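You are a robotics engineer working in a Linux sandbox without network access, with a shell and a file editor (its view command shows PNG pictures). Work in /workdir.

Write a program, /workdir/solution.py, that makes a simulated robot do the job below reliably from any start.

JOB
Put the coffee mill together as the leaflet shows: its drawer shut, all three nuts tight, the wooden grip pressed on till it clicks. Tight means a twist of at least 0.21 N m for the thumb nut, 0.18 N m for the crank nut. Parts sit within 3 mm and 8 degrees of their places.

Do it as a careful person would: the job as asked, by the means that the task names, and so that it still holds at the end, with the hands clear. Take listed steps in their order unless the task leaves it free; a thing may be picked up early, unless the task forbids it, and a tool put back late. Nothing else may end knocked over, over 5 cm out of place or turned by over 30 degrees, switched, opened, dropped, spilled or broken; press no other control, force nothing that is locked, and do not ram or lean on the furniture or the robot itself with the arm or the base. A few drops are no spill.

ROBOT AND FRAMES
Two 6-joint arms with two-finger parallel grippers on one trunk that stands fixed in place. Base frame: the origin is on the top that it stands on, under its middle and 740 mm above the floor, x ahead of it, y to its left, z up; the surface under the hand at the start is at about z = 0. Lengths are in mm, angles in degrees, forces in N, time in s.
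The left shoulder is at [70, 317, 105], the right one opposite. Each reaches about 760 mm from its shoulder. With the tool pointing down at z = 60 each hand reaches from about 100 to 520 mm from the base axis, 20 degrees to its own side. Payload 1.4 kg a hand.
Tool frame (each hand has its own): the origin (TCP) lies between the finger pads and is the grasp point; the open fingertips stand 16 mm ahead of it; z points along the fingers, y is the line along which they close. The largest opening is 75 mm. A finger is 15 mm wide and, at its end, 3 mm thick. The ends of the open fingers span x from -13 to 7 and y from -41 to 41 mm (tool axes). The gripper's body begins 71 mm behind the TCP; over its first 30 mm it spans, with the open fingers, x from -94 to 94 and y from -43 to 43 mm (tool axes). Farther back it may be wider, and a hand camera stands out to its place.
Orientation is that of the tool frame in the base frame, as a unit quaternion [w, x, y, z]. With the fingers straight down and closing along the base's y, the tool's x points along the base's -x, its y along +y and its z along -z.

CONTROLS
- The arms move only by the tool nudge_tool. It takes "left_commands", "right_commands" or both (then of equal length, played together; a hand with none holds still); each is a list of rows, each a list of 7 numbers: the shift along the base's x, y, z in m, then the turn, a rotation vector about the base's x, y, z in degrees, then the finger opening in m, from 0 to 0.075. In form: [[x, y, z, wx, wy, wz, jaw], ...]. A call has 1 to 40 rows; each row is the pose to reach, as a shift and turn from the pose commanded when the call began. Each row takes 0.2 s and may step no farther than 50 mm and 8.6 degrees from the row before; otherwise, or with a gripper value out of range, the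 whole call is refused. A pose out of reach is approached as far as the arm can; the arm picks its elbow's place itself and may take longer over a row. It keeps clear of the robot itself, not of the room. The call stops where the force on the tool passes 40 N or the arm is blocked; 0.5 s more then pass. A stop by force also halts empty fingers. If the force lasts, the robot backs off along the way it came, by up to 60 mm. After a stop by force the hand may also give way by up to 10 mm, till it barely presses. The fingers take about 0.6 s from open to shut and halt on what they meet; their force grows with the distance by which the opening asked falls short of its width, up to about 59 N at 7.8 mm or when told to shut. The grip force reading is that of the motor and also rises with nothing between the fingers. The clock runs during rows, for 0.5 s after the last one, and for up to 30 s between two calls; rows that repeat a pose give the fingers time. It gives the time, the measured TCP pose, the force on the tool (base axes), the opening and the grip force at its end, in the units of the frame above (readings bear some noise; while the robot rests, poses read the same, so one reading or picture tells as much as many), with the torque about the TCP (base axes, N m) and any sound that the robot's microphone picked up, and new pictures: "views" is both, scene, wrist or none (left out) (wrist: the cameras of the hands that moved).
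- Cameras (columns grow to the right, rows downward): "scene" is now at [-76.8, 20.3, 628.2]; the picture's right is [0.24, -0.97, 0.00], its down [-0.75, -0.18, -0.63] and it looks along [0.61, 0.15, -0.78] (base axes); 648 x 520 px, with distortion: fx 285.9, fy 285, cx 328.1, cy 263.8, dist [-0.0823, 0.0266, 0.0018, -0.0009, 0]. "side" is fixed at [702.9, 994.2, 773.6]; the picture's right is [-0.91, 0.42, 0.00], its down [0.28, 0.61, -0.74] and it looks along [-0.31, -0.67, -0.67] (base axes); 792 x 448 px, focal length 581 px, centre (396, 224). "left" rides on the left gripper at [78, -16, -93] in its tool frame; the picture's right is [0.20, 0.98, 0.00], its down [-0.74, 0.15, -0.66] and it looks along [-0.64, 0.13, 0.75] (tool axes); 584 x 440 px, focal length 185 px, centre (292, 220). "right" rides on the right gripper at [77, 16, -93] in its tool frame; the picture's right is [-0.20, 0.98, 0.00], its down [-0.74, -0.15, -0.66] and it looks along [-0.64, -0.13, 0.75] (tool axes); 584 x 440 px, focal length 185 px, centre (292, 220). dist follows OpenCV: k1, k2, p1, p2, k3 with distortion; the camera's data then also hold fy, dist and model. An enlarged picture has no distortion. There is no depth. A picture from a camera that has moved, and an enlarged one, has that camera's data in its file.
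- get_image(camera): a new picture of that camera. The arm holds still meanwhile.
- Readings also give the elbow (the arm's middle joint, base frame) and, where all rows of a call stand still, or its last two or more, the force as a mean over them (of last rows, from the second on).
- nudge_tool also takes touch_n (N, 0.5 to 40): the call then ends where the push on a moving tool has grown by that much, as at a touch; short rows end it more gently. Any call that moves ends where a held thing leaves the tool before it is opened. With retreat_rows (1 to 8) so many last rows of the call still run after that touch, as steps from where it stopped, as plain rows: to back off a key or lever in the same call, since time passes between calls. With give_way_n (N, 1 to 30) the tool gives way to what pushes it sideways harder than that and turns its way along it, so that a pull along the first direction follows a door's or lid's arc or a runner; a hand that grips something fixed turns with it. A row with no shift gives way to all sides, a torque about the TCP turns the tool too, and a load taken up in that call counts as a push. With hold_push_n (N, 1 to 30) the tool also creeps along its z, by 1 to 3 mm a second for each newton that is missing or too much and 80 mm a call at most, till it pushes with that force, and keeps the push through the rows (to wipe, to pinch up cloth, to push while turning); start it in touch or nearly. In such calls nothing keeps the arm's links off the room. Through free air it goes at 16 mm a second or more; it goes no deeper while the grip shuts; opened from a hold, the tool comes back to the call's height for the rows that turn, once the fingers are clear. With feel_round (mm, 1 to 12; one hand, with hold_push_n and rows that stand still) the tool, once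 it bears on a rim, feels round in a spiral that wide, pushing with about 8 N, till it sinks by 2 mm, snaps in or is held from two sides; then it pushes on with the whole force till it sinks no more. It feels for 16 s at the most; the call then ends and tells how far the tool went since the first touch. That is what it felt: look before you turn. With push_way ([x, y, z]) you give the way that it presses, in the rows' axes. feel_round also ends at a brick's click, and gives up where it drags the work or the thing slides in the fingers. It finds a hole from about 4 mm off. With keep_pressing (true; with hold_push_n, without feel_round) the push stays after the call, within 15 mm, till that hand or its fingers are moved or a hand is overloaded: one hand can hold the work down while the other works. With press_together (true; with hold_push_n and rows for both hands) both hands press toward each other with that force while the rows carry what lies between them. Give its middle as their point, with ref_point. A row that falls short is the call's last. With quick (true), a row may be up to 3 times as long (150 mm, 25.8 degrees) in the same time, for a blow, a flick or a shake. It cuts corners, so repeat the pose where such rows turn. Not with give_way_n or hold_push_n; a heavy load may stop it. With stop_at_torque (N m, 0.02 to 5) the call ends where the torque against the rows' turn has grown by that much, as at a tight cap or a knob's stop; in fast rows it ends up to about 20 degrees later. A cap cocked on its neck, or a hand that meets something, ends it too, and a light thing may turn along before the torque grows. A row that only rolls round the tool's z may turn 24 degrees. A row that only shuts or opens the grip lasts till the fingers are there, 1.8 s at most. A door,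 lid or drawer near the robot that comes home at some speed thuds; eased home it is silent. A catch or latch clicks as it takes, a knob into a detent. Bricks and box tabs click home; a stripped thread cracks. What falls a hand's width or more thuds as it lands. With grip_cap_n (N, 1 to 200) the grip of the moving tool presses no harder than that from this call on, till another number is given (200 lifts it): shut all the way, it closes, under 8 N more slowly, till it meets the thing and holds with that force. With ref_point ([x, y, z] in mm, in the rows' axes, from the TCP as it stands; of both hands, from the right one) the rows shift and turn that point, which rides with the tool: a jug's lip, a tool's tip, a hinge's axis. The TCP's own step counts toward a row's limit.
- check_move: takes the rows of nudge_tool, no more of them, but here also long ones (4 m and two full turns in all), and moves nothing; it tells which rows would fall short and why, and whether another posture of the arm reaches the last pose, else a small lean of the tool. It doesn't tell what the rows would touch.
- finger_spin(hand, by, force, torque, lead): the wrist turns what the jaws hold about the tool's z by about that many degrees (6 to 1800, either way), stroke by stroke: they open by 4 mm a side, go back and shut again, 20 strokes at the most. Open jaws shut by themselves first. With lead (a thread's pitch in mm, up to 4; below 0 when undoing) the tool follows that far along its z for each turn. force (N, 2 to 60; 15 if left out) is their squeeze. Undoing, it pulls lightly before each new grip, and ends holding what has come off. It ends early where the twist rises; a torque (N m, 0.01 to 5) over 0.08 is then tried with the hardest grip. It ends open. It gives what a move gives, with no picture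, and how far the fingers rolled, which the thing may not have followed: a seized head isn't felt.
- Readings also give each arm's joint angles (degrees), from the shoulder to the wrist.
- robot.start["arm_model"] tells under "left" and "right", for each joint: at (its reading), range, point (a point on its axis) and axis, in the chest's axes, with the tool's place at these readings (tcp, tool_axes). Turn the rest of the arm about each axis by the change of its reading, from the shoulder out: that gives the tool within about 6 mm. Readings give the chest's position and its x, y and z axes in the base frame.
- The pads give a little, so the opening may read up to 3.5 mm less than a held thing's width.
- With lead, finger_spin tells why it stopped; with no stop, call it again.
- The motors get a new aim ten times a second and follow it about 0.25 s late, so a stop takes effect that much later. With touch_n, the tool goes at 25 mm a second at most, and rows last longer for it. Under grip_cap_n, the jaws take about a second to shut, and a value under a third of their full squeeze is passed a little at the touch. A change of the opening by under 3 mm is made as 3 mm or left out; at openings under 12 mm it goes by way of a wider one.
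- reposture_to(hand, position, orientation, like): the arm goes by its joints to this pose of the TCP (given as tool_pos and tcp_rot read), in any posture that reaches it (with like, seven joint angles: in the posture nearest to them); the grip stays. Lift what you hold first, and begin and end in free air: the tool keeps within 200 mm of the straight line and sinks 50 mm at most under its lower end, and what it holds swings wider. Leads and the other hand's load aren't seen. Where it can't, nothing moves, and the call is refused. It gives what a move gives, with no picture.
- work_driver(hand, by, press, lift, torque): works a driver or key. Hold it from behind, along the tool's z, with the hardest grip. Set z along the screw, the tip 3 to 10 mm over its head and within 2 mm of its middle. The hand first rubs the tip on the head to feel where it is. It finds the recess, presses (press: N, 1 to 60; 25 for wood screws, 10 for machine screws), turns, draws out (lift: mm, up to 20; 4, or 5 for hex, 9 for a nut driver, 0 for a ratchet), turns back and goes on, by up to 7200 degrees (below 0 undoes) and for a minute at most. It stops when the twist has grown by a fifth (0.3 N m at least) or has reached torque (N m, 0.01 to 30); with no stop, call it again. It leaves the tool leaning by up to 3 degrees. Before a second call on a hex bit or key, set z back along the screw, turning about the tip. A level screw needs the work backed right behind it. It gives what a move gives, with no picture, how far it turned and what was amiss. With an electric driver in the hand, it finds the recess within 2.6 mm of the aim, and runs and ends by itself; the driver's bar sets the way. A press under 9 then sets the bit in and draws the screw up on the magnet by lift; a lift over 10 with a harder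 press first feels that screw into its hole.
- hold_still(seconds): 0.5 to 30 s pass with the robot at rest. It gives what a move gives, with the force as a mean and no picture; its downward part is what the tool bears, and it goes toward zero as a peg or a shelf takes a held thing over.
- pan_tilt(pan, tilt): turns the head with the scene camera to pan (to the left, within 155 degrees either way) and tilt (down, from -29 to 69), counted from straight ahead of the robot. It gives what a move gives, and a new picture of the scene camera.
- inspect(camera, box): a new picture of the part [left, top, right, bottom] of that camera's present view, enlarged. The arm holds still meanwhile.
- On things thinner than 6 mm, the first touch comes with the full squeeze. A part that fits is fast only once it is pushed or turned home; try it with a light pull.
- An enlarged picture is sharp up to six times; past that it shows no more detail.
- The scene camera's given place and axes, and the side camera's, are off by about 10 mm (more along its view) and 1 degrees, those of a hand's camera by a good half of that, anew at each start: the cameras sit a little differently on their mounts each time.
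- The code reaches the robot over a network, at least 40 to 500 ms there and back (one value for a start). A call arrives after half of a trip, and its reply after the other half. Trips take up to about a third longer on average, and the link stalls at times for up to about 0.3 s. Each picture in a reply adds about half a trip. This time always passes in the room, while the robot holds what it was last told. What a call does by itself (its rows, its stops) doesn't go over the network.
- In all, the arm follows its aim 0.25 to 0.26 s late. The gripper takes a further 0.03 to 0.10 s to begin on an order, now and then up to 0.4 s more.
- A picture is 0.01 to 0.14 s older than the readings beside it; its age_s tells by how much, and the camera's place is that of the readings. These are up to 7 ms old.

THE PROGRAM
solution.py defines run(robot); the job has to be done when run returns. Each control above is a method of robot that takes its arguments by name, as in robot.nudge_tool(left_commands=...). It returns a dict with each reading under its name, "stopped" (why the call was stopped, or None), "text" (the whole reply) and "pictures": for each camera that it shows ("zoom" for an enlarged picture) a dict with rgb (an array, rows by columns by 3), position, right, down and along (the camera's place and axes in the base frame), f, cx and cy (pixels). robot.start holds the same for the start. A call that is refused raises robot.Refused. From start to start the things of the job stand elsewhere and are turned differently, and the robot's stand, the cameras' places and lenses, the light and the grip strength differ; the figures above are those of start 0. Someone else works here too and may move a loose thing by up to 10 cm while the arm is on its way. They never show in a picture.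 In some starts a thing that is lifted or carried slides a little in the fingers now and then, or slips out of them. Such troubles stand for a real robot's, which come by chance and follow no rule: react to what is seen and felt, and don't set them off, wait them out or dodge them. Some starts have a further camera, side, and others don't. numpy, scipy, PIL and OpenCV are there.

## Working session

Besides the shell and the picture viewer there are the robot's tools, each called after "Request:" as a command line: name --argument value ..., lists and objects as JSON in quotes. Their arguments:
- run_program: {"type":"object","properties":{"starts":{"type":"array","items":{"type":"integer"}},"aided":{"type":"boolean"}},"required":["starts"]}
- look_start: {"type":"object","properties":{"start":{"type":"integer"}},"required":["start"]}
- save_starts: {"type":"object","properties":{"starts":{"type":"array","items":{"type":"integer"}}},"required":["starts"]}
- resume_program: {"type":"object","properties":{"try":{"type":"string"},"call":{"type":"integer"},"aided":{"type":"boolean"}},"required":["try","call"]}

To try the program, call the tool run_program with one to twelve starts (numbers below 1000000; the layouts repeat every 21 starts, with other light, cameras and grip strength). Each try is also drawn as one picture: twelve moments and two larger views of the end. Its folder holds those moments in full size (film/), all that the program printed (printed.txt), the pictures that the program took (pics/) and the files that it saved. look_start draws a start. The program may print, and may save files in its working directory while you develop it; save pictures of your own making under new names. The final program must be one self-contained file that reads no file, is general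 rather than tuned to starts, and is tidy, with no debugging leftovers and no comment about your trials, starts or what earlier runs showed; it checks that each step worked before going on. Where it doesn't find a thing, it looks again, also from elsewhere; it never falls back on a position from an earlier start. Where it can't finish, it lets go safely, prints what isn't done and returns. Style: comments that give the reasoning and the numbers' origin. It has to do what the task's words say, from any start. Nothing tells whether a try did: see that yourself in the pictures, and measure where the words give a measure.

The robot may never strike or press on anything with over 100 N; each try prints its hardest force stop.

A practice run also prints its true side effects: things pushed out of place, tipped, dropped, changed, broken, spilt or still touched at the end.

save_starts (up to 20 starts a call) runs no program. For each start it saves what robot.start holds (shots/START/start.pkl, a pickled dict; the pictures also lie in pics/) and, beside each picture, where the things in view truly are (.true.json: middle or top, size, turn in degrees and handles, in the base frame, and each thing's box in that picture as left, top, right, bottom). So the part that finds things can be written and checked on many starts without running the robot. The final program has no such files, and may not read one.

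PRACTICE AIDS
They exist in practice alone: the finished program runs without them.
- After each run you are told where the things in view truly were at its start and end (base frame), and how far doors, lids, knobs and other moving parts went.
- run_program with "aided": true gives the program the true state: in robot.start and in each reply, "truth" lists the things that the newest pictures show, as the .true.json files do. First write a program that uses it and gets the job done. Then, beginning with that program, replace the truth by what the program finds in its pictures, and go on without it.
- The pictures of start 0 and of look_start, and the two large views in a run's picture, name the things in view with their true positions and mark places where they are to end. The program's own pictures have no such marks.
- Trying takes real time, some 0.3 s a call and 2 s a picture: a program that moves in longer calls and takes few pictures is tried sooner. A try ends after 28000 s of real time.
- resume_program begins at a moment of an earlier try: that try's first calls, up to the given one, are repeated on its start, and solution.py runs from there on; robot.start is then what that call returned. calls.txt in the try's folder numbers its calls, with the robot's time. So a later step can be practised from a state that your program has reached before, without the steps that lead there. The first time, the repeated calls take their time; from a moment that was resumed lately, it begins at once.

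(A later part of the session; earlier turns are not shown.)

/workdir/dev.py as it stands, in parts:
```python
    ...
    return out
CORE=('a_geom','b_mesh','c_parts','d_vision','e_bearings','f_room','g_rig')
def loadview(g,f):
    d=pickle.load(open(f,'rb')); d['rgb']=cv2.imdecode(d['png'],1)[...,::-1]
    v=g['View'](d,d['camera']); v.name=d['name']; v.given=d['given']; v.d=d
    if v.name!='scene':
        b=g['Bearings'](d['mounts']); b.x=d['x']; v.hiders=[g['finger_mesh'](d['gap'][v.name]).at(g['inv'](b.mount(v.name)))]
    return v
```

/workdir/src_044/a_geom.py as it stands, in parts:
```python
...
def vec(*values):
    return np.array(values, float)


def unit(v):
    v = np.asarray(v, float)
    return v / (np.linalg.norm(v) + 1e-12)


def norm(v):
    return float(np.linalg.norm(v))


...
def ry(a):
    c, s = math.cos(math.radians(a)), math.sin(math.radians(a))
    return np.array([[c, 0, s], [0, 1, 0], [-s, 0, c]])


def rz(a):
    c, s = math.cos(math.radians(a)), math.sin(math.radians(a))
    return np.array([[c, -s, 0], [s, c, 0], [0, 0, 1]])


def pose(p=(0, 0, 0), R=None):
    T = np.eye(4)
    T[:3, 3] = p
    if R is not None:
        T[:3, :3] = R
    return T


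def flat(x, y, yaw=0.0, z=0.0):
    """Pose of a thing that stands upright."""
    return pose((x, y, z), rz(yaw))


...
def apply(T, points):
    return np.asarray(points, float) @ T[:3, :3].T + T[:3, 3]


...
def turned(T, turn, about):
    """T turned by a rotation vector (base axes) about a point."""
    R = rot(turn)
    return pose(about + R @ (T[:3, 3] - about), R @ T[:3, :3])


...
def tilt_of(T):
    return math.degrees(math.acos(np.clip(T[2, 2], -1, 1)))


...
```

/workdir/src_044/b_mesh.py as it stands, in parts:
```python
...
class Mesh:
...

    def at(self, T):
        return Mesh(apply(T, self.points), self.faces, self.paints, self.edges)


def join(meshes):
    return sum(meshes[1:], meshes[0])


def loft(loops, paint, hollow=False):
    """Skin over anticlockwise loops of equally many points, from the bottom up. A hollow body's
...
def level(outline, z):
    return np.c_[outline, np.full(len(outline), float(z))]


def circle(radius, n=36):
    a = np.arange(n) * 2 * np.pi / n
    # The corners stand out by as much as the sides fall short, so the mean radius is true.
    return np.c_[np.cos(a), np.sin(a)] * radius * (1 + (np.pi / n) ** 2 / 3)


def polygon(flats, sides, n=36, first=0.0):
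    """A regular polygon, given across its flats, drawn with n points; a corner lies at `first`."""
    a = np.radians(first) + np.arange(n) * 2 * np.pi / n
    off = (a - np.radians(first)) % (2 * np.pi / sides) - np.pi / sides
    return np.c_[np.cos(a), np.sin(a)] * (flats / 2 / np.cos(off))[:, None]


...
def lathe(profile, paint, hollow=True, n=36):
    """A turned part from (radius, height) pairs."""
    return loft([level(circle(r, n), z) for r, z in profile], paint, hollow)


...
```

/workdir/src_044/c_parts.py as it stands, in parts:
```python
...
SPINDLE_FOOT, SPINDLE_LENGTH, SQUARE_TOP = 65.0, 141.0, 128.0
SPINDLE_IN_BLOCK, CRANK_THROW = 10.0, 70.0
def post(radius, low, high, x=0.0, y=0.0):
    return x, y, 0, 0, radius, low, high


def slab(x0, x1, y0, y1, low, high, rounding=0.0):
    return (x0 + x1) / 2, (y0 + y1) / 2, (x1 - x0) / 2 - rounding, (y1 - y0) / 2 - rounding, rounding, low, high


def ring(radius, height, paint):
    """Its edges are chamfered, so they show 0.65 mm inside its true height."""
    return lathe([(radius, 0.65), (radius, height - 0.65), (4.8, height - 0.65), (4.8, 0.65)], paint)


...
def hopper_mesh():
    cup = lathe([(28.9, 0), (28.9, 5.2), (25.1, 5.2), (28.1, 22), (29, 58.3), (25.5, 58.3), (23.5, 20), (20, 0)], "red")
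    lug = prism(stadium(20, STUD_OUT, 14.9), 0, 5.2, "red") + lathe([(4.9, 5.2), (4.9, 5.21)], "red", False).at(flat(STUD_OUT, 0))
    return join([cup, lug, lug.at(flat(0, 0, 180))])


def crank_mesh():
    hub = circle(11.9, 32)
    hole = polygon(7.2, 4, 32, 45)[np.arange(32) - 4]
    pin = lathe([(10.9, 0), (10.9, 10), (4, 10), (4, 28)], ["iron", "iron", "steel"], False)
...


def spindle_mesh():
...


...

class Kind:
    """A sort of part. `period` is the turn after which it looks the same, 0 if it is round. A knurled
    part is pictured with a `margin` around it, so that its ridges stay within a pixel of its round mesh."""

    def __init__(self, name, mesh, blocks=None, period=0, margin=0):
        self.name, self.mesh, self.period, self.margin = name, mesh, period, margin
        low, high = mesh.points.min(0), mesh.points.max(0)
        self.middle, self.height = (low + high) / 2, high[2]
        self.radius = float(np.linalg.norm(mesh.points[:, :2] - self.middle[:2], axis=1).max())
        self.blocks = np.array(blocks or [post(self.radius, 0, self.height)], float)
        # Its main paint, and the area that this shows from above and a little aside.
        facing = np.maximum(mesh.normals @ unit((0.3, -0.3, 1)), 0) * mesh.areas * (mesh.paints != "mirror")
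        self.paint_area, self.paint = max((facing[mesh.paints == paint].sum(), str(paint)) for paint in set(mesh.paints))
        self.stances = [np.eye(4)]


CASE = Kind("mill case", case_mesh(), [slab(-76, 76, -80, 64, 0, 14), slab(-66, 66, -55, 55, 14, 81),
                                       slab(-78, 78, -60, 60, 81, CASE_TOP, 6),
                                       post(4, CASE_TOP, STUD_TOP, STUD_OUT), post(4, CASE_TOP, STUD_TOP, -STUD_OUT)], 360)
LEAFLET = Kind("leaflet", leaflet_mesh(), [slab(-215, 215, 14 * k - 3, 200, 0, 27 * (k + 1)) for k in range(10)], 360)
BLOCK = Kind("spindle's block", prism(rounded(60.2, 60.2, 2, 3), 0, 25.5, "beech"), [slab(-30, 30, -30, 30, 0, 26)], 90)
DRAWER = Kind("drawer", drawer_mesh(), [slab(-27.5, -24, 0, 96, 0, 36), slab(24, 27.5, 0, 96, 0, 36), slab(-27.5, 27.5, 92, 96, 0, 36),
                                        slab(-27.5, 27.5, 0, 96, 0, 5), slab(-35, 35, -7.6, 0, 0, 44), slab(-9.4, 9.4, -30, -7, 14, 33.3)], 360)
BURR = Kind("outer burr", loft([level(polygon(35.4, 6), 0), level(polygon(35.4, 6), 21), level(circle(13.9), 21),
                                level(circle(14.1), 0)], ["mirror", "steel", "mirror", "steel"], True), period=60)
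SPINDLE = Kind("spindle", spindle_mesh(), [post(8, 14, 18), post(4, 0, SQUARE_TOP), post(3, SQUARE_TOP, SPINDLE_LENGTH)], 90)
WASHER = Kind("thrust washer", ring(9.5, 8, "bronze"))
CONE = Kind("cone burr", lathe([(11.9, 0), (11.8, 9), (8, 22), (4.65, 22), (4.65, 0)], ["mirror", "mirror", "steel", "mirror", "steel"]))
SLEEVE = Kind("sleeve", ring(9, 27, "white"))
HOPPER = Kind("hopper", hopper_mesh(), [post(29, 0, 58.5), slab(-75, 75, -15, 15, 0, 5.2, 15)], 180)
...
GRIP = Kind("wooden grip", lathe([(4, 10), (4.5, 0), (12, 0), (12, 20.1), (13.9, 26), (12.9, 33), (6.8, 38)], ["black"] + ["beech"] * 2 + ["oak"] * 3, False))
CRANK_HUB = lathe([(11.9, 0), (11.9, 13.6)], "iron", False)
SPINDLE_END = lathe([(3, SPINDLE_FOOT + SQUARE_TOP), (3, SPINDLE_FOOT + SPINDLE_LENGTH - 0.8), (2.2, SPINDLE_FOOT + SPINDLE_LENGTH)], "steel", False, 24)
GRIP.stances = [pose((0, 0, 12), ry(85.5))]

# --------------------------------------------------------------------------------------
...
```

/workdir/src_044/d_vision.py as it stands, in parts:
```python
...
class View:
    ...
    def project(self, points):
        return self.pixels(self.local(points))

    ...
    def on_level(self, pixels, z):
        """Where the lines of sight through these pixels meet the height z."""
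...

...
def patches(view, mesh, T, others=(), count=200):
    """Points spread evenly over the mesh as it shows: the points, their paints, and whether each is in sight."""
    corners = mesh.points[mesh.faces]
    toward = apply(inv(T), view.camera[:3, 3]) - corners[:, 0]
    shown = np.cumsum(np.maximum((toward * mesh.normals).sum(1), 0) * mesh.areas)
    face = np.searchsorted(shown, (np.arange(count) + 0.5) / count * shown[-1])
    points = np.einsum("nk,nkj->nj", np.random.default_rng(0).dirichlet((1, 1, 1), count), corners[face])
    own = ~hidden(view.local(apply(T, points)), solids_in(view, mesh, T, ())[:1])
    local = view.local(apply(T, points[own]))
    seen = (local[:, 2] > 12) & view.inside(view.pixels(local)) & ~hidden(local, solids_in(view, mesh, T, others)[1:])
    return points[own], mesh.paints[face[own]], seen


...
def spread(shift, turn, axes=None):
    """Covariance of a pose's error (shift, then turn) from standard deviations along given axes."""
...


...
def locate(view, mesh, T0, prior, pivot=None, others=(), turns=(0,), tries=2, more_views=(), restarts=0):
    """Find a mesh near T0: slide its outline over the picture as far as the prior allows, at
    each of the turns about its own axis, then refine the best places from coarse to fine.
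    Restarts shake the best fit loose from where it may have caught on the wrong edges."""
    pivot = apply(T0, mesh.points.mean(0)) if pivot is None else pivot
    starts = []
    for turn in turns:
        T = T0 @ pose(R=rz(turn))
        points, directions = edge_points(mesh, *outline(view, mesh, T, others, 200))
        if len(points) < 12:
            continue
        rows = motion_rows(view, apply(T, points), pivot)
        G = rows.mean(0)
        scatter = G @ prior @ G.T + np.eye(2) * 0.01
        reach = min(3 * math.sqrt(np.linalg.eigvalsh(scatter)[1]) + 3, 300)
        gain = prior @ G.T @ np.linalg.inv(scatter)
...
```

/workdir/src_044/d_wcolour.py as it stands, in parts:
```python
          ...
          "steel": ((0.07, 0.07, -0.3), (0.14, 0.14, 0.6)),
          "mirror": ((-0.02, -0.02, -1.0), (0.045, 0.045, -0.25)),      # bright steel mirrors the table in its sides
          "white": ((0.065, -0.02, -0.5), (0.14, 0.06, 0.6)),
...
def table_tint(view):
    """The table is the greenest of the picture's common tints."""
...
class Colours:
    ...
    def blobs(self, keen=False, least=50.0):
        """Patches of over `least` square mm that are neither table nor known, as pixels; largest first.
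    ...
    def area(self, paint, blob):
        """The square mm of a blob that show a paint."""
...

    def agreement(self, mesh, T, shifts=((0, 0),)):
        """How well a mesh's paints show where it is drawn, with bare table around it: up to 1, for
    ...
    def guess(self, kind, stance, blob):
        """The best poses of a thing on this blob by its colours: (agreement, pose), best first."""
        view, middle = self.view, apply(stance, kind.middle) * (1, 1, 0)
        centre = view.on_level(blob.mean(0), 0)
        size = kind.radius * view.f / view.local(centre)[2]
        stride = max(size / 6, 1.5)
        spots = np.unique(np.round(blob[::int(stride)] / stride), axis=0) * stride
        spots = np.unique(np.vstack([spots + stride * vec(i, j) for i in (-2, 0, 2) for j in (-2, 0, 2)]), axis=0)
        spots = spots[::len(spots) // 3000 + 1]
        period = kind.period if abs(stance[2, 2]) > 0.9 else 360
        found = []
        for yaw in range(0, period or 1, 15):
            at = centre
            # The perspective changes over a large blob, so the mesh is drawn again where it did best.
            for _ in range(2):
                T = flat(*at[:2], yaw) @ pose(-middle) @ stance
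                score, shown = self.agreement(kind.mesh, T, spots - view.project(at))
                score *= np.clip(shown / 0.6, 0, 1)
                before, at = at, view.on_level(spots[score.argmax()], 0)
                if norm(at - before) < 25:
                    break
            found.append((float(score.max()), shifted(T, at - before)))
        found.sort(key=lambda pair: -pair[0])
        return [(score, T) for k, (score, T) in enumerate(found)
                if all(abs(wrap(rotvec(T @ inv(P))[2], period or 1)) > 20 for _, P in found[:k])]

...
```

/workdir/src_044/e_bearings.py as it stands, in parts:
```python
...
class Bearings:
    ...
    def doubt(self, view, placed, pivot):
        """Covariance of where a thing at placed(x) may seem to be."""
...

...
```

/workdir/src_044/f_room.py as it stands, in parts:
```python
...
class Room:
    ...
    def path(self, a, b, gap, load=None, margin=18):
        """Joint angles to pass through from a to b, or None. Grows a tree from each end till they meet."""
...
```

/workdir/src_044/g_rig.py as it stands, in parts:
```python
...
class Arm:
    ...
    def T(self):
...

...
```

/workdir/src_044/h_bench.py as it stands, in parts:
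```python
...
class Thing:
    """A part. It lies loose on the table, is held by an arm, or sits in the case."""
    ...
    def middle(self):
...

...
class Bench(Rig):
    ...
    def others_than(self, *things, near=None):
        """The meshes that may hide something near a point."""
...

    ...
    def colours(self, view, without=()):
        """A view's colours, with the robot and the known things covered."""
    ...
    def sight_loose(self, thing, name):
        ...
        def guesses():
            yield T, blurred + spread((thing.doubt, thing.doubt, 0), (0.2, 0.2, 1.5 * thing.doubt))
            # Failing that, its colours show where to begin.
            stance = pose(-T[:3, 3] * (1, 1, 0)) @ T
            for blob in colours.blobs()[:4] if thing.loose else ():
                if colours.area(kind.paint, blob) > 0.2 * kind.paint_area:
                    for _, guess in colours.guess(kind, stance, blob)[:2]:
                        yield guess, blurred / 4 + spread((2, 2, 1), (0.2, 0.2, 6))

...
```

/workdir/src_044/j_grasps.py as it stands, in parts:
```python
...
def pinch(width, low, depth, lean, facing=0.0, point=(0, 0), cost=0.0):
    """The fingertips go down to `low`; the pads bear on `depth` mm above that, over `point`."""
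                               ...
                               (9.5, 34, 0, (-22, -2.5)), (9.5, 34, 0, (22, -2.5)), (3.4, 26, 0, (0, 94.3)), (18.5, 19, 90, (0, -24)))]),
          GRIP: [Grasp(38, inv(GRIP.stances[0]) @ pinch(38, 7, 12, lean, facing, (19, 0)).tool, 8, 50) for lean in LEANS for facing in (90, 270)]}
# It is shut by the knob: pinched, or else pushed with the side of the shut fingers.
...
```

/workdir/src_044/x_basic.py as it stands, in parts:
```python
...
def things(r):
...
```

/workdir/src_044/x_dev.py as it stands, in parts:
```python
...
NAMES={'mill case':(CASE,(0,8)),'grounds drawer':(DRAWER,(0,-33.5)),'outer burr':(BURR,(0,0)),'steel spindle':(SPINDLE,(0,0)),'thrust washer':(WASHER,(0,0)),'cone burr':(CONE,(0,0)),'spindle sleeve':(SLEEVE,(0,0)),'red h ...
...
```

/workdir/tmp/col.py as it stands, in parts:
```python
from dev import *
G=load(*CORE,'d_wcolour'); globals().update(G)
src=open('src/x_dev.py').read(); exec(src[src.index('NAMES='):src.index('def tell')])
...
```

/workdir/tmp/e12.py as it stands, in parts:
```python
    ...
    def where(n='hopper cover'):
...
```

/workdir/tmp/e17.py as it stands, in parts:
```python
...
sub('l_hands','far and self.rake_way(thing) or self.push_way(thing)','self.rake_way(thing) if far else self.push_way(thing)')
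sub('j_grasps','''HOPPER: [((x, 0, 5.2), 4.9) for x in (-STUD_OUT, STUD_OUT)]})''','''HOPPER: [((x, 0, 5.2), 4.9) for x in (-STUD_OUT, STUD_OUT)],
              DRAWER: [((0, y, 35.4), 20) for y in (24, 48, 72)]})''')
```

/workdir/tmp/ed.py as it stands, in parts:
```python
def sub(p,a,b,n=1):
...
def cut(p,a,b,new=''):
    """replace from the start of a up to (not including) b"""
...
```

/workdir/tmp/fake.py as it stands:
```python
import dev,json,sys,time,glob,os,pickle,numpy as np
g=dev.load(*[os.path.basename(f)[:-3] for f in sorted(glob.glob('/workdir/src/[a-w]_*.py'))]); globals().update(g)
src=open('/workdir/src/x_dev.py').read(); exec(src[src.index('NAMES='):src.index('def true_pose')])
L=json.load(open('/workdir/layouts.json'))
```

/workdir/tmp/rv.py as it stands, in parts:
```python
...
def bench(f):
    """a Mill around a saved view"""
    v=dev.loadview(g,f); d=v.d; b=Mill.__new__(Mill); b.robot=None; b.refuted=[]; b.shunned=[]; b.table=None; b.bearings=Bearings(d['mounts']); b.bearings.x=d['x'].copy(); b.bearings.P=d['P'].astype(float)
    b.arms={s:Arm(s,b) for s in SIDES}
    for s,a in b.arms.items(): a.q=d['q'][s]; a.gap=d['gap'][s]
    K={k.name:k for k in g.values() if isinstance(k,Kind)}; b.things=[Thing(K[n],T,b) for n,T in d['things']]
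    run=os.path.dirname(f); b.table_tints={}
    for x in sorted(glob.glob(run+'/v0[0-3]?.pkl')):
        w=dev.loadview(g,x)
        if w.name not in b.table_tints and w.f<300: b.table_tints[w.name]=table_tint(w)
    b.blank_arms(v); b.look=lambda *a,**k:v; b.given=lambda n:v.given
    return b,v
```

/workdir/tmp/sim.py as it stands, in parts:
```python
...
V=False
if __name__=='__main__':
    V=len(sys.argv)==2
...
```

View /workdir/tmp/a.png

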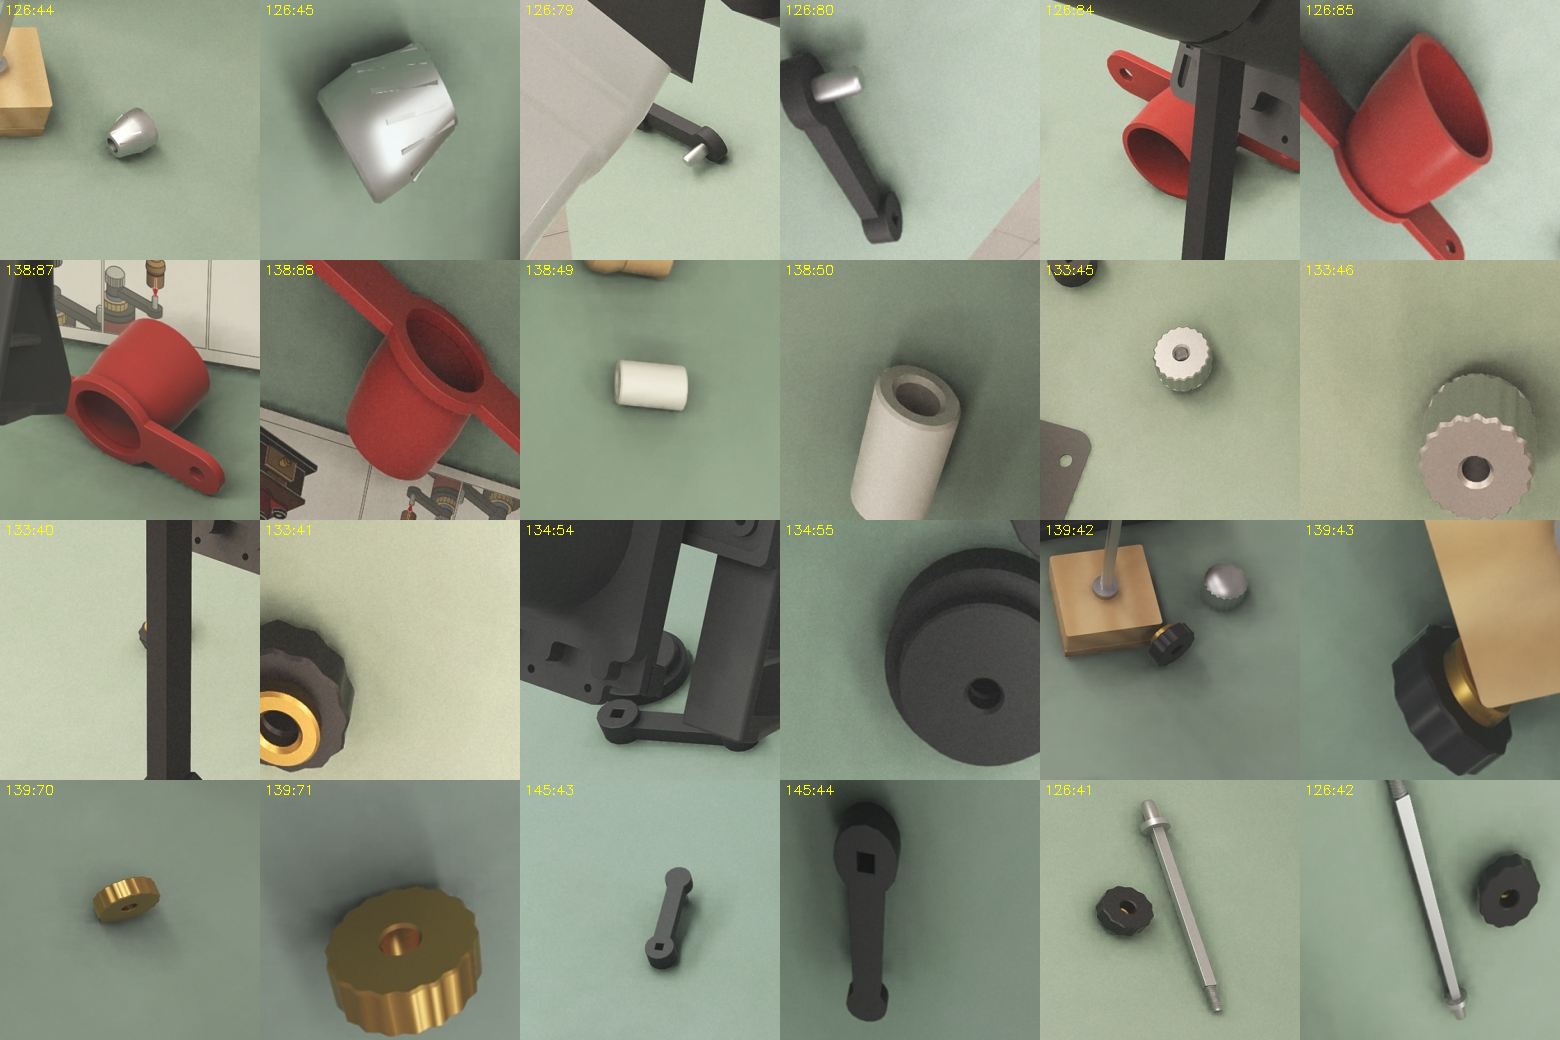

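```bash
cd /workdir && cat > tmp/e1.py <<'EOF'
from tmp.ed import *
sub('b_mesh','''    def at(self, T):
''','''    def paints_under(self, up):
        """The paints as they show when `up` points up: steel mirrors the table in its sides."""
        return np.where((self.paints == "steel") & (self.normals @ up < 0.35), "mirror", self.paints)

    def at(self, T):
''')
sub('d_vision','return points[own], mesh.paints[face[own]], seen','return points[own], mesh.paints_under(T[2, :3])[face[own]], seen')
sub('d_wcolour','''-0.25)),      # bright steel mirrors the table in its sides''','''-0.25)),''')
cut('c_parts','class Kind:','CASE = Kind(','''class Kind:
    """A sort of part. `period` is the turn after which it looks the same, 0 if it is round. A knurled
    part is pictured with a `margin` around it, so that its ridges stay within a pixel of its round mesh.
    Its `stances` are the poses in which it can rest on the table, the usual one first; they are given
    as the angle by which its axis is tipped toward x, and its turn about that axis."""

    def __init__(self, name, mesh, blocks=None, period=0, margin=0, stances=((0, 0),)):
        self.name, self.mesh, self.period, self.margin = name, mesh, period, margin
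        low, high = mesh.points.min(0), mesh.points.max(0)
        self.middle, self.height = (low + high) / 2, high[2]
        self.radius = float(np.linalg.norm(mesh.points[:, :2] - self.middle[:2], axis=1).max())
        self.blocks = np.array(blocks or [post(self.radius, 0, self.height)], float)
        self.stances = [self.resting(ry(tip) @ rz(turn)) for tip, turn in stances]
        # Its main paint, and the area that this shows from above and a little aside.
        paints = mesh.paints_under(self.stances[0][2, :3])
        facing = np.maximum(mesh.normals @ unit((0.3, -0.3, 1)) @ self.stances[0][:3, :3], 0) * mesh.areas * (paints != "mirror")
        self.paint_area, self.paint = max((facing[paints == paint].sum(), str(paint)) for paint in set(paints))

    def resting(self, R):
        """Its pose when it is turned by R and set on the table, with its middle over the origin."""
        return pose((*-(R @ self.middle)[:2], 0 if R[2, 2] > 0.9999 else -(self.mesh.points @ R[2]).min()), R)

    def stance(self, T):
        """The number of the stance that comes nearest to a pose."""
        return int(np.argmax([stance[2, :3] @ T[2, :3] for stance in self.stances]))


UPRIGHT, ON_EDGE, ON_SIDE, UPSIDE_DOWN = (0, 0), (90, 0), (90, 90), (180, 0)
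''')
sub('c_parts','np.maximum(mesh.normals @ unit((0.3, -0.3, 1)) @ self.stances[0][:3, :3], 0)','np.maximum(mesh.normals @ (unit((0.3, -0.3, 1)) @ self.stances[0][:3, :3]), 0)')
cut('c_parts','BURR = Kind(','CRANK_HUB =','''BURR = Kind("outer burr", loft([level(polygon(35.4, 6), 0), level(polygon(35.4, 6), 21), level(circle(13.9), 21), level(circle(14.1), 0)], "steel", True),
            period=60, stances=(UPRIGHT, ON_SIDE))
SPINDLE = Kind("spindle", spindle_mesh(), [post(8, 14, 18), post(4, 0, SQUARE_TOP), post(3, SQUARE_TOP, SPINDLE_LENGTH)], 90, stances=((92.3, 0),))
WASHER = Kind("thrust washer", ring(9.5, 8, "bronze"), stances=(UPRIGHT, ON_EDGE))
CONE = Kind("cone burr", lathe([(11.9, 0), (11.8, 9), (8, 22), (4.65, 22), (4.65, 0)], "steel"), stances=(UPRIGHT, (106, 0), UPSIDE_DOWN))
SLEEVE = Kind("sleeve", ring(9, 27, "white"), stances=(UPRIGHT, ON_EDGE))
HOPPER = Kind("hopper", hopper_mesh(), [post(29, 0, 58.5), slab(-75, 75, -15, 15, 0, 5.2, 15)], 180, stances=(UPRIGHT, ON_SIDE, (180, 90)))
THUMB_NUT = Kind("thumb nut", lathe([(8, 0), (8, 4.8), (14.4, 4.8), (14.4, 13.8), (4.4, 13.8), (4.4, 0)], ["brass"] + ["black"] * 4 + ["brass"]),
                 margin=50, stances=(UPRIGHT, ON_EDGE, UPSIDE_DOWN))
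COVER = Kind("hopper cover", lathe([(23.7, 0), (23.7, 7), (29, 7), (29, 16), (4.8, 16), (4.8, 0)], "black"), stances=(UPRIGHT, ON_EDGE, UPSIDE_DOWN))
GRIND_RING = Kind("grind ring", ring(18.5, 12, "brass"), stances=(UPRIGHT, ON_EDGE))
LOCK_RING = Kind("lock ring", ring(13, 8, "blue"), stances=(UPRIGHT, ON_EDGE))
CRANK = Kind("crank arm", crank_mesh(), [post(12, 0, 14), slab(0, CRANK_THROW, -7, 7, 0, 10), post(11, 0, 10, CRANK_THROW), post(4, 10, 28, CRANK_THROW)],
             360, stances=(UPRIGHT, ON_SIDE, (90, -90), (170, 180)))
CRANK_NUT = Kind("crank nut", lathe([(3.3, 10), (3.3, 0.5), (13.7, 0.5), (13.7, 13), (12.95, 14.3), (10.2, 17.3), (7, 19.1), (2, 20)], ["black"] + ["steel"] * 6, False),
                 margin=60, stances=(UPRIGHT, ON_EDGE, UPSIDE_DOWN))
GRIP = Kind("wooden grip", lathe([(4, 10), (4.5, 0), (12, 0), (12, 20.1), (13.9, 26), (12.9, 33), (6.8, 38)], ["black"] + ["beech"] * 2 + ["oak"] * 3, False),
            stances=((85.5, 0), UPRIGHT, UPSIDE_DOWN))
''')
sub('c_parts','GRIP.stances = [pose((0, 0, 12), ry(85.5))]\n','')
sub('j_grasps','pinch(38, 7, 12, lean, facing, (19, 0)).tool','pinch(38, 7, 12, lean, facing).tool')
EOF
python3 tmp/e1.py; grep -n "stances" src/*.py tmp/sim.py tmp/fake.py | cut -c1-170 | grep -v "^src/c_parts"; sed -n '1,40p' src/f_room.py; cat tmp/ed.py
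```

```text
src/d_vision.py:220:    """Gauss-Newton on the distances between the drawn and the seen edges, held toward T0 by the prior."""
src/i_survey.py:88:                for stance in kind.stances[:None if toppled else 1]:
src/i_survey.py:174:    def viewpoints(self, arm, target, distances):
src/i_survey.py:178:        for distance in distances:
src/i_survey.py:198:            distances = np.linalg.norm(joints - joints[np.argmax(unlike)], axis=1)
src/i_survey.py:199:            order, unlike = order + [int(np.argmax(unlike))], np.minimum(unlike, distances) if order else distances
src/i_survey.py:219:    def go_and_see(self, target, distances):
src/i_survey.py:222:                   if not arm.held for T in next(self.viewpoints(arm, target, distances), [])]
src/j_grasps.py:67:          GRIP: [Grasp(38, inv(GRIP.stances[0]) @ pinch(38, 7, 12, lean, facing).tool, 8, 50) for lean in LEANS for facing in (90, 270)]}
src/j_grasps.py:86:    stance, grasps = kind.stances[0], []
src/k_plan.py:228:        radius = thing.kind.radius if tilt_of(thing.kind.stances[0]) < 20 else thing.kind.height / 2 + 4
src/k_plan.py:251:        stance = kind.stances[0]
tmp/sim.py:7:    if k is GRIP: return flat(*t['centre'][:2],t['yaw'])@pose(-apply(GRIP.stances[0],GRIP.middle)*(1,1,0))@GRIP.stances[0]


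# --------------------------------------------------------------------------------------
# Keeping clear. The arm is a heap of balls (x, y, z, radius); everything else is blocks.
# --------------------------------------------------------------------------------------

def finger_balls():
    balls = []
    for z in (13.9, 10, 5, 0, -6, -13, -21, -30, -40, -50):
        front, back, thick = (np.interp(z, FINGER[:, 0], FINGER[:, k]) for k in (2, 3, 5))
        radius = thick / 2
        count = int((front - back) / max(5, 1.5 * radius)) + 1
        balls += [(x, radius, z, radius) for x in np.linspace(back + 0.7 * radius, front - 0.7 * radius, count)]
    return np.array(balls + [(x, 16, -60, 12) for x in np.linspace(-84, -4, 6)])


FINGER_BALLS = finger_balls()
FINGERS = slice(12, 12 + 2 * len(FINGER_BALLS))         # where they are among a whole arm's balls
# The rack housing and the motor behind it, each with 3 mm to spare.
BODY_BALLS = np.array([(x, y, -74, 15) for x in np.linspace(-79, -9, 5) for y in np.linspace(-34, 34, 5)]
                      + [(-44, 0, z, 34) for z in (-100, -125, -150)] + [(-76, 0, -105, 20)])
# What is always there: the head's pole, and the arms' columns and foot plates.
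POLE = [post(45, 0, 70), post(28, 70, 700)]
FOOT = [post(52, 0, 150), slab(-39, 39, -102, 102, 0, 11)]
FIXTURES = [lathe([(52, 0), (52, 20), (28, 70)], "black", False, 12), lathe([(26, z) for z in range(0, 560, 60)], "black", False, 12).at(pose(R=ry(-16)))] + [
    mesh.at(flat(*ARM_FOOT[side][:2])) for side in SIDES
    for mesh in (cuboid(-37, 37, -101, 101, 0, 8, "black"), lathe([(42, 0), (56, 80), (56, 150)], "black", False, 12))]
SPHERE = np.array([unit(v) for v in itertools.product((-1, 0, 1), repeat=3) if any(v)])


def hand_balls(gap, camera):
    one = FINGER_BALLS + (0, gap / 2, 0, 0)
    stalk = [(*(vec(-16, 0, -110) * (1 - share) + camera * share), 8) for share in np.linspace(0.1, 0.85, 7)]
    return np.vstack([one, one * (1, -1, 1, 1), BODY_BALLS, stalk, [(*(camera + (5, 0, -6)), 19)]])


def link_balls(side, q):
    """Balls of the upper arm, forearm and wrist, with 8 mm to spare; and the tool's pose."""
    shoulder, elbow, wrist, cross, T = arm_points(side, q)
    knee = elbow + rz(q[0]) @ ry(q[1] + q[2]) @ vec(FOREARM[0], 0, 55)
def sub(p,a,b,n=1):
    p='/workdir/src/'+p+'.py'; s=open(p).read(); assert a in s,(p,a); open(p,'w').write(s.replace(a,b,n))
def cut(p,a,b,new=''):
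    """replace from the start of a up to (not including) b"""
    p='/workdir/src/'+p+'.py'; s=open(p).read(); i=s.index(a); j=s.index(b,i) if b else len(s); open(p,'w').write(s[:i]+new+s[j:])
```

```bash
cd /workdir && grep -n "turns\|locate(" src/*.py | grep -v "nut\.\|thread\." | cut -c1-190; sed -n '/def learn/,/^$/p' src/e_bearings.py; grep -h -A2 "DROP" runs/043_start145/log.txt | head -20 | cut -c1-140
```

```text
src/d_vision.py:253:def locate(view, mesh, T0, prior, pivot=None, others=(), turns=(0,), tries=2, more_views=(), restarts=0):
src/d_vision.py:255:    each of the turns about its own axis, then refine the best places from coarse to fine.
src/d_vision.py:259:    for turn in turns:
src/e_bearings.py:121:                fit = locate(view, mesh, T, S, pivot, others, tries=4, restarts=24)
src/g_rig.py:4:# The robot. Callers give and get true poses; the calibration turns them into readings.
src/h_bench.py:183:            fits = [locate(view, kind.mesh, guess, prior + spread((0, 0, up), (up / 8, up / 8, 0)), apply(guess, kind.middle), others, tries=4, restarts=6)
src/h_bench.py:208:        fit = locate(view, kind.mesh, thing.T, prior, pivot, self.others_than(thing, near=thing.middle), tries=4, restarts=6)
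src/h_bench.py:220:        fit = locate(view, mesh, C, prior, foot, self.others_than(*stack, near=foot), tries=4, restarts=8)
src/h_bench.py:229:        fit = locate(view, thing.kind.mesh, thing.T, prior, apply(arm.T, (0, 0, 8)), self.others_than(thing, near=thing.middle),
src/h_bench.py:242:            fit = locate(view, thing.kind.mesh, thing.T, prior, pivot, self.others_than(thing, near=thing.middle), tries=4, restarts=4)
src/i_survey.py:98:            fit = locate(view, kind.mesh, T, prior, thing.middle, self.others_than(near=thing.middle),
src/i_survey.py:117:            fit = locate(view, LEAFLET.mesh, T, spread((12, 5, 8), (0.6, 0.6, 2), T), tries=3)
src/j_grasps.py:98:    """The turns about its own axis that leave a part as it was; none count while it lies on its side."""
src/k_plan.py:328:                # The pin turns between the pads, so the hand needn't turn all the way with the crank.
src/m_mill.py:8:    """A nut runs down freely for about `turns` turns. It is then tightened to `torque` N m."""
src/m_mill.py:10:    def __init__(self, pitch, turns, torque):
src/m_mill.py:11:        self.pitch, self.turns, self.torque = pitch, turns, torque
src/m_mill.py:116:        """See a part on its seat. Unseen it may just be hidden, unless it turns up on the table."""
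src/m_mill.py:155:        """It turns freely, and droops by some 4 degrees until its nut is tight."""
src/m_mill.py:183:            turns = sorted((wrap(goal - self.crank) for goal in goals), key=abs)
src/m_mill.py:184:            if abs(turns[0]) < 4:
src/m_mill.py:187:            way = next(filter(None, (self.swing_way(self.crank, turn, grasps, before) for turn in turns)), None)
src/m_mill.py:218:            turns = np.linspace(first, last, math.ceil(abs(last - first) / step) + 1)
src/m_mill.py:219:            return [arm.command_for(P @ flat(0, 0, turn, (turn - end) / way.extra * (sinking + 0.7)) @ way.grasp.tool) for turn in turns]
    def learn(self, view, mesh, placed, others=(), noise=None, least=0.5):
        """Fit a mesh where placed(x) has it and take the result in. Gives the fit, or None."""
        pivot = apply(placed(self.x), mesh.points.mean(0))
        noise = self.jitter(view, pivot) if noise is None else noise
        before = self.x.copy()
        for round_ in range(3):
            T, H = self.seeming(view, placed, pivot)
            S = H @ self.P @ H.T + noise
            if round_ == 0:
                fit = locate(view, mesh, T, S, pivot, others, tries=4, restarts=24)
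            else:
                fit = refine([view], mesh, T, S, pivot, others)
            if fit.cover < least or fit.count < 60 or fit.strain > 7:
                self.x = before
                return None
            gain = self.P @ H.T @ np.linalg.inv(S)
            self.x = self.x + gain @ fit.step
            # A long step isn't linear, so it is taken again from where it led.
            if norm(fit.step[:3]) * norm(fit.step[3:]) < 4:
                break
        self.P = self.P - gain @ (S - fit.covariance) @ gain.T
        return fit
DROP spindle [191.8 -18.9 173. ] [([232.0, 64.0, 6.0], -155.0, 92)] v37
   scene v38
   hand v39
--
DROP crank arm [491.1 173.9 181.7] [([644.0, 150.0, 8.0], -9.0, 170)] v42
   scene v43
   hand v44
```

```bash
cd /workdir && cat > tmp/e2.py <<'EOF'
from tmp.ed import *
sub('d_vision','each of the turns about its own axis, then','each of the turns about the vertical, then')
sub('d_vision','T = T0 @ pose(R=rz(turn))','T = turned(T0, turn * Z, pivot)')
sub('d_wcolour','''        period = kind.period if abs(stance[2, 2]) > 0.9 else 360
        found = []
        for yaw in range(0, period or 1, 15):''','''        period = kind.period if abs(stance[2, 2]) > 0.9 else 360
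        found = []
        for yaw in range(0, period or 1, 4 if kind is SPINDLE else 15):''')
sub('d_wcolour','''        view, middle = self.view, apply(stance, kind.middle) * (1, 1, 0)
        centre = view.on_level(blob.mean(0), 0)
''','''        view, centre = self.view, self.view.on_level(blob.mean(0), 0)
''')
sub('d_wcolour','T = flat(*at[:2], yaw) @ pose(-middle) @ stance','T = flat(*at[:2], yaw) @ stance')
sub('h_bench','stance = pose(-T[:3, 3] * (1, 1, 0)) @ T','stance = pose(-thing.middle * (1, 1, 0)) @ T')
EOF
python3 tmp/e2.py
cat > tmp/top.py <<'EOF'
from tmp.rv import *
CASES=[('044_start126',(44,45),CONE),('044_start135',(48,49),CONE),('044_start138',(44,45),CONE),('044_start139',(52,53),CONE),('044_start133',(45,46),CRANK_NUT),('044_start139',(47,48),CRANK_NUT),
('044_start133',(40,41),THUMB_NUT),('042_start108',(133,134),THUMB_NUT),('044_start139',(42,43),THUMB_NUT),('044_start134',(54,55),COVER),('044_start135',(53,54),SLEEVE),('044_start134',(49,50),SLEEVE),('044_start138',(49,50),SLEEVE),
('044_start139',(70,71),GRIND_RING),('044_start139',(75,76),LOCK_RING),('044_start126',(79,80),CRANK),('043_start145',(43,44),CRANK),('044_start126',(84,85),HOPPER),('044_start138',(87,88),HOPPER),('043_start126',(41,42),SPINDLE),('043_start145',(38,39),SPINDLE)]
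def truth(v,kind):
    t=v.d['truth']; t=t['things'] if isinstance(t,dict) else t
    xs=[x for x in t if x['name'] in NAMES and NAMES[x['name']][0] is kind]
    return min(xs,key=lambda x:norm(v.project(vec(*x['centre'])[None])[0]-v.size/2)) if xs else None
def prep(run,i,kind):
    b,v=bench(f'runs/{run}/v{i:03d}.pkl'); x=truth(v,kind)
    if x is None: return None
    c=vec(*x['centre']); b.things=[t for t in b.things if norm(t.middle-c)>25 and not (t.kind is BLOCK and t.T[2,3]==0 and any(o is not t and o.kind is BLOCK for o in b.things[:b.things.index(t)]))]
    col=b.colours(v); at=v.project(c[None])[0]; blobs=col.blobs()
    if not blobs: return None
    return b,v,x,col,min(blobs,key=lambda bl:np.linalg.norm(bl-at,axis=1).min())
if __name__=='__main__':
  for run,ids,kind in CASES:
    if len(sys.argv)>1 and not any(a in kind.name for a in sys.argv[1:]): continue
    for i in ids:
        p=prep(run,i,kind)
        if not p: print(run,i,'no blob'); continue
        b,v,x,col,blob=p; out=[]; t0=time.time()
        for stance in kind.stances:
            res=[]
            for score,T in col.guess(kind,stance,blob)[:3]:
                th=Thing(kind,T,b); slide=1.5+kind.radius/15
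                prior=b.bearings.doubt(v,th.placed,th.middle)*0.25+spread((slide,slide,0.3),(0.2,0.2,6))
                turns=(0,) if abs(T[2,2])>0.9 and not kind.period else (0,-8,8)
                fit=locate(v,kind.mesh,T,prior,th.middle,b.others_than(near=th.middle),turns,3); s,sh=col.agreement(kind.mesh,fit.T)
                res.append((fit.cover+s[0],'%3.0f: g%.2f c%.2f a%.2f sh%.1f d%.0f'%(tilt_of(T),score,fit.cover,s[0],sh[0],norm(apply(fit.T,kind.middle)-x['centre']))))
            out.append(max(res))
        print(run[-3:],i,v.name[:2],kind.name[:9],x['tilt'],'ar %.1f'%(col.area(kind.paint,blob)/kind.paint_area),' | '.join(('*' if o==max(out) else ' ')+o[1] for o in out),'%.1fs'%(time.time()-t0))
EOF
./py tmp/top.py
```

```text
Traceback (most recent call last):
  File "/workdir/tmp/top.py", line 20, in <module>
    p=prep(run,i,kind)
  File "/workdir/tmp/top.py", line 13, in prep
    col=b.colours(v); at=v.project(c[None])[0]; blobs=col.blobs()
  File "h_bench", line 128, in colours
KeyError: 'scene'
```

```bash
cd /workdir && ./py - <<'EOF'
from tmp.fake import *
for x in sorted(glob.glob('runs/044_start126/v0[0-1]?.pkl'))[:14]:
    w=dev.loadview(g,x); print(x,w.name,w.f)
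EOF
ls runs/044_start126/pics | head -5; cat py
```

```text
runs/044_start126/v000.pkl left 606.0
runs/044_start126/v001.pkl left 447.8
runs/044_start126/v002.pkl right 606.0
runs/044_start126/v003.pkl right 458.9
runs/044_start126/v004.pkl scene 313.7
runs/044_start126/v005.pkl scene 1202.3
runs/044_start126/v006.pkl scene 313.7
runs/044_start126/v007.pkl scene 1896.3
runs/044_start126/v008.pkl scene 1948.3
runs/044_start126/v009.pkl scene 1286.2
runs/044_start126/v010.pkl left 291.3
runs/044_start126/v011.pkl left 432.8
runs/044_start126/v012.pkl left 407.1
runs/044_start126/v013.pkl left 481.1
000_left.json
000_left.png
000_right.json
000_right.png
000_scene.json
#!/bin/bash
cd /workdir; rm -f tmp/a.png; PYTHONPATH=$PYTHONPATH:/workdir OMP_NUM_THREADS=1 OPENBLAS_NUM_THREADS=1 exec python3 "$@"
```

```bash
cd /workdir && python3 - <<'EOF'
s=open('tmp/rv.py').read()
a=s.index("    run=os.path.dirname(f)"); b=s.index("    b.blank_arms")
s=s[:a]+'''    run=os.path.dirname(f); b.table_tints={}
    for n in ('scene','left','right'):
        class W: rgb=cv2.imread(f'{run}/pics/000_{n}.png')[...,::-1]
        b.table_tints[n]=table_tint(W)
'''+s[b:]
open('tmp/rv.py','w').write(s)
EOF
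./py tmp/top.py
```

```text
126 44 sc cone burr 105 ar 3.2    0: g0.64 c0.33 a0.53 sh1.0 d3 | *106: g0.95 c0.67 a0.88 sh1.0 d3 |  180: g0.80 c0.32 a0.81 sh1.0 d6 0.3s
126 45 ri cone burr 105 ar 3.3    0: g0.65 c0.23 a0.69 sh1.0 d12 | *106: g0.90 c0.48 a0.74 sh1.0 d13 |  180: g0.74 c0.22 a0.65 sh1.0 d17 0.5s
135 48 sc cone burr 105 ar 2.1    0: g0.70 c0.33 a0.56 sh0.9 d2 | *106: g0.84 c0.59 a0.88 sh0.8 d1 |  180: g0.62 c0.30 a0.46 sh0.9 d6 0.3s
135 49 le cone burr 105 ar 3.3    0: g0.54 c0.27 a0.53 sh0.9 d3 | *106: g0.81 c0.61 a0.79 sh1.0 d6 |  180: g0.65 c0.27 a0.69 sh1.0 d2 0.4s
138 44 sc cone burr 105 ar 3.5    0: g0.63 c0.25 a0.55 sh1.0 d3 | *106: g0.91 c0.59 a0.87 sh1.0 d2 |  180: g0.87 c0.29 a0.79 sh1.0 d3 0.3s
138 45 ri cone burr 105 ar 4.0    0: g0.57 c0.16 a0.58 sh1.0 d15 | *106: g0.90 c0.54 a0.82 sh1.0 d10 |  180: g0.70 c0.19 a0.58 sh1.0 d15 0.5s
139 52 sc cone burr 87 ar 0.4    0: g0.78 c0.36 a0.74 sh0.7 d2 | *106: g0.89 c0.55 a0.68 sh0.6 d6 |  180: g0.72 c0.43 a0.76 sh0.6 d4 0.3s
139 53 ri cone burr 87 ar 0.6    0: g0.75 c0.17 a0.62 sh0.5 d8 |  106: g0.81 c0.26 a0.65 sh0.6 d6 | *180: g0.61 c0.20 a0.73 sh0.5 d6 0.6s
133 45 sc crank nut 180 ar 1.0 *  0: g0.93 c0.57 a0.94 sh1.0 d14 |   90: g0.83 c0.37 a0.77 sh1.0 d14 |  180: g0.94 c0.58 a0.93 sh1.0 d12 0.4s
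133 46 le crank nut 180 ar 0.8    0: g0.68 c0.36 a0.67 sh1.0 d13 |   90: g0.62 c0.35 a0.64 sh1.0 d12 | *180: g0.70 c0.46 a0.66 sh1.0 d12 0.5s
139 47 sc crank nut 180 ar 0.9 *  0: g0.95 c0.68 a0.93 sh1.0 d8 |   90: g0.77 c0.36 a0.73 sh1.0 d8 |  180: g0.93 c0.64 a0.95 sh1.0 d5 0.4s
139 48 ri crank nut 180 ar 1.1    0: g0.90 c0.34 a0.93 sh1.0 d9 |   90: g0.80 c0.34 a0.89 sh1.0 d4 | *180: g0.91 c0.46 a0.96 sh1.0 d4 0.6s
133 40 sc thumb nut 180 ar 0.2    0: g0.24 c0.12 a0.01 sh0.7 d81 | * 90: g0.44 c0.43 a0.52 sh0.2 d88 |  180: g0.18 c0.27 a0.38 sh0.1 d102 0.2s
133 41 le thumb nut 180 ar 0.5    0: g0.50 c0.48 a0.43 sh1.0 d21 |   90: g0.49 c0.32 a0.45 sh1.0 d21 | *180: g0.62 c0.47 a0.59 sh1.0 d24 0.6s
108 133 sc thumb nut 180 ar 0.6 *  0: g0.60 c0.78 a0.64 sh1.0 d9 |   90: g0.57 c0.51 a0.53 sh1.0 d13 |  180: g0.69 c0.66 a0.69 sh1.0 d5 0.3s
108 134 ri thumb nut 180 ar 0.3    0: g0.51 c0.43 a0.45 sh1.0 d25 |   90: g0.48 c0.23 a0.38 sh1.0 d29 | *180: g0.60 c0.56 a0.63 sh1.0 d18 0.5s
139 42 sc thumb nut 90 ar 0.3    0: g0.60 c0.35 a0.59 sh0.6 d13 | * 90: g0.74 c0.71 a0.64 sh0.8 d6 |  180: g0.50 c0.37 a0.48 sh0.7 d14 0.4s
139 43 le thumb nut 90 ar 0.5    0: g0.65 c0.21 a0.56 sh0.8 d13 | * 90: g0.80 c0.42 a0.74 sh0.8 d6 |  180: g0.57 c0.19 a0.44 sh0.8 d17 0.7s
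044_start134 54 no blob
134 55 le hopper co 180 ar 1.0    0: g0.87 c0.48 a0.85 sh1.0 d15 |   90: g0.80 c0.24 a0.71 sh1.0 d29 | *180: g0.84 c0.59 a0.85 sh1.0 d15 0.7s
135 53 sc sleeve 90 ar 1.3    0: g0.56 c0.25 a0.47 sh1.0 d9 | * 90: g0.91 c0.84 a0.90 sh1.0 d4 0.3s
135 54 ri sleeve 90 ar 1.3    0: g0.60 c0.33 a0.59 sh1.0 d12 | * 90: g0.79 c0.74 a0.82 sh1.0 d8 0.5s
134 49 sc sleeve 90 ar 1.1    0: g0.64 c0.39 a0.61 sh1.0 d7 | * 90: g0.74 c0.75 a0.83 sh1.0 d4 0.3s
134 50 le sleeve 90 ar 1.4    0: g0.48 c0.19 a0.30 sh1.0 d17 | * 90: g0.83 c0.74 a0.84 sh1.0 d4 0.6s
138 49 sc sleeve 90 ar 1.1    0: g0.50 c0.18 a0.37 sh1.0 d11 | * 90: g0.71 c0.66 a0.78 sh1.0 d2 0.4s
138 50 le sleeve 90 ar 1.4    0: g0.60 c0.31 a0.62 sh1.0 d8 | * 90: g0.68 c0.52 a0.81 sh1.0 d9 0.5s
139 70 sc grind rin 90 ar 0.8    0: g0.71 c0.27 a0.44 sh1.0 d16 | * 90: g0.93 c0.70 a0.94 sh1.0 d8 0.3s
139 71 ri grind rin 90 ar 1.2    0: g0.87 c0.20 a0.90 sh1.0 d20 | * 90: g0.94 c0.55 a0.94 sh1.0 d6 0.4s
139 75 sc lock ring 90 ar 0.8    0: g0.69 c0.28 a0.57 sh1.0 d14 | * 90: g0.89 c0.71 a0.95 sh1.0 d6 0.3s
139 76 ri lock ring 90 ar 0.8    0: g0.58 c0.22 a0.36 sh1.0 d11 | * 90: g0.78 c0.63 a0.77 sh1.0 d5 0.4s
126 79 sc crank arm 90 ar 0.3    0: g0.57 c0.40 a0.70 sh0.5 d23 | * 90: g0.58 c0.76 a0.81 sh0.4 d9 |   90: g0.67 c0.62 a0.71 sh0.6 d26 |  170: g0.48 c0.41 a0.61 sh0.4 d15 0.8s
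126 80 le crank arm 90 ar 0.7    0: g0.60 c0.29 a0.39 sh1.0 d25 | * 90: g0.70 c0.62 a0.76 sh1.0 d11 |   90: g0.59 c0.57 a0.70 sh1.0 d28 |  170: g0.60 c0.30 a0.64 sh1.0 d16 1.7s
145 43 sc crank arm 170 ar 0.8    0: g0.62 c0.50 a0.70 sh1.0 d13 |   90: g0.61 c0.32 a0.70 sh1.0 d8 |   90: g0.56 c0.32 a0.53 sh1.0 d6 | *170: g0.69 c0.74 a0.87 sh1.0 d17 1.2s
145 44 le crank arm 170 ar 1.0    0: g0.59 c0.37 a0.72 sh1.0 d19 |   90: g0.55 c0.20 a0.52 sh1.0 d29 |   90: g0.69 c0.25 a0.63 sh1.0 d30 | *170: g0.79 c0.53 a0.89 sh1.0 d16 1.9s
126 84 sc hopper 91 ar 0.3    0: g0.64 c0.26 a0.63 sh0.6 d9 | * 90: g0.71 c0.30 a0.78 sh0.6 d22 |  180: g0.73 c0.22 a0.67 sh0.6 d34 0.9s
126 85 le hopper 91 ar 1.2    0: g0.69 c0.22 a0.58 sh1.0 d5 | * 90: g0.70 c0.48 a0.80 sh1.0 d7 |  180: g0.69 c0.20 a0.69 sh1.0 d7 1.2s
138 87 sc hopper 91 ar 0.5    0: g0.74 c0.20 a0.82 sh0.7 d6 | * 90: g0.79 c0.38 a0.79 sh0.7 d2 |  180: g0.71 c0.17 a0.69 sh0.5 d14 1.2s
138 88 le hopper 91 ar 1.0    0: g0.71 c0.25 a0.63 sh0.9 d5 | * 90: g0.74 c0.43 a0.94 sh0.9 d3 |  180: g0.67 c0.23 a0.63 sh0.7 d3 1.2s
126 41 sc spindle 92 ar 1.0 * 92: g0.84 c0.58 a0.88 sh1.0 d11 3.1s
126 42 ri spindle 92 ar 1.0 * 92: g0.83 c0.78 a0.83 sh0.7 d45 2.3s
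145 38 sc spindle 92 ar 0.8 * 92: g0.88 c0.73 a0.87 sh1.0 d12 2.9s
145 39 ri spindle 92 ar 1.0 * 92: g0.77 c0.69 a0.87 sh1.0 d10 3.4s
```

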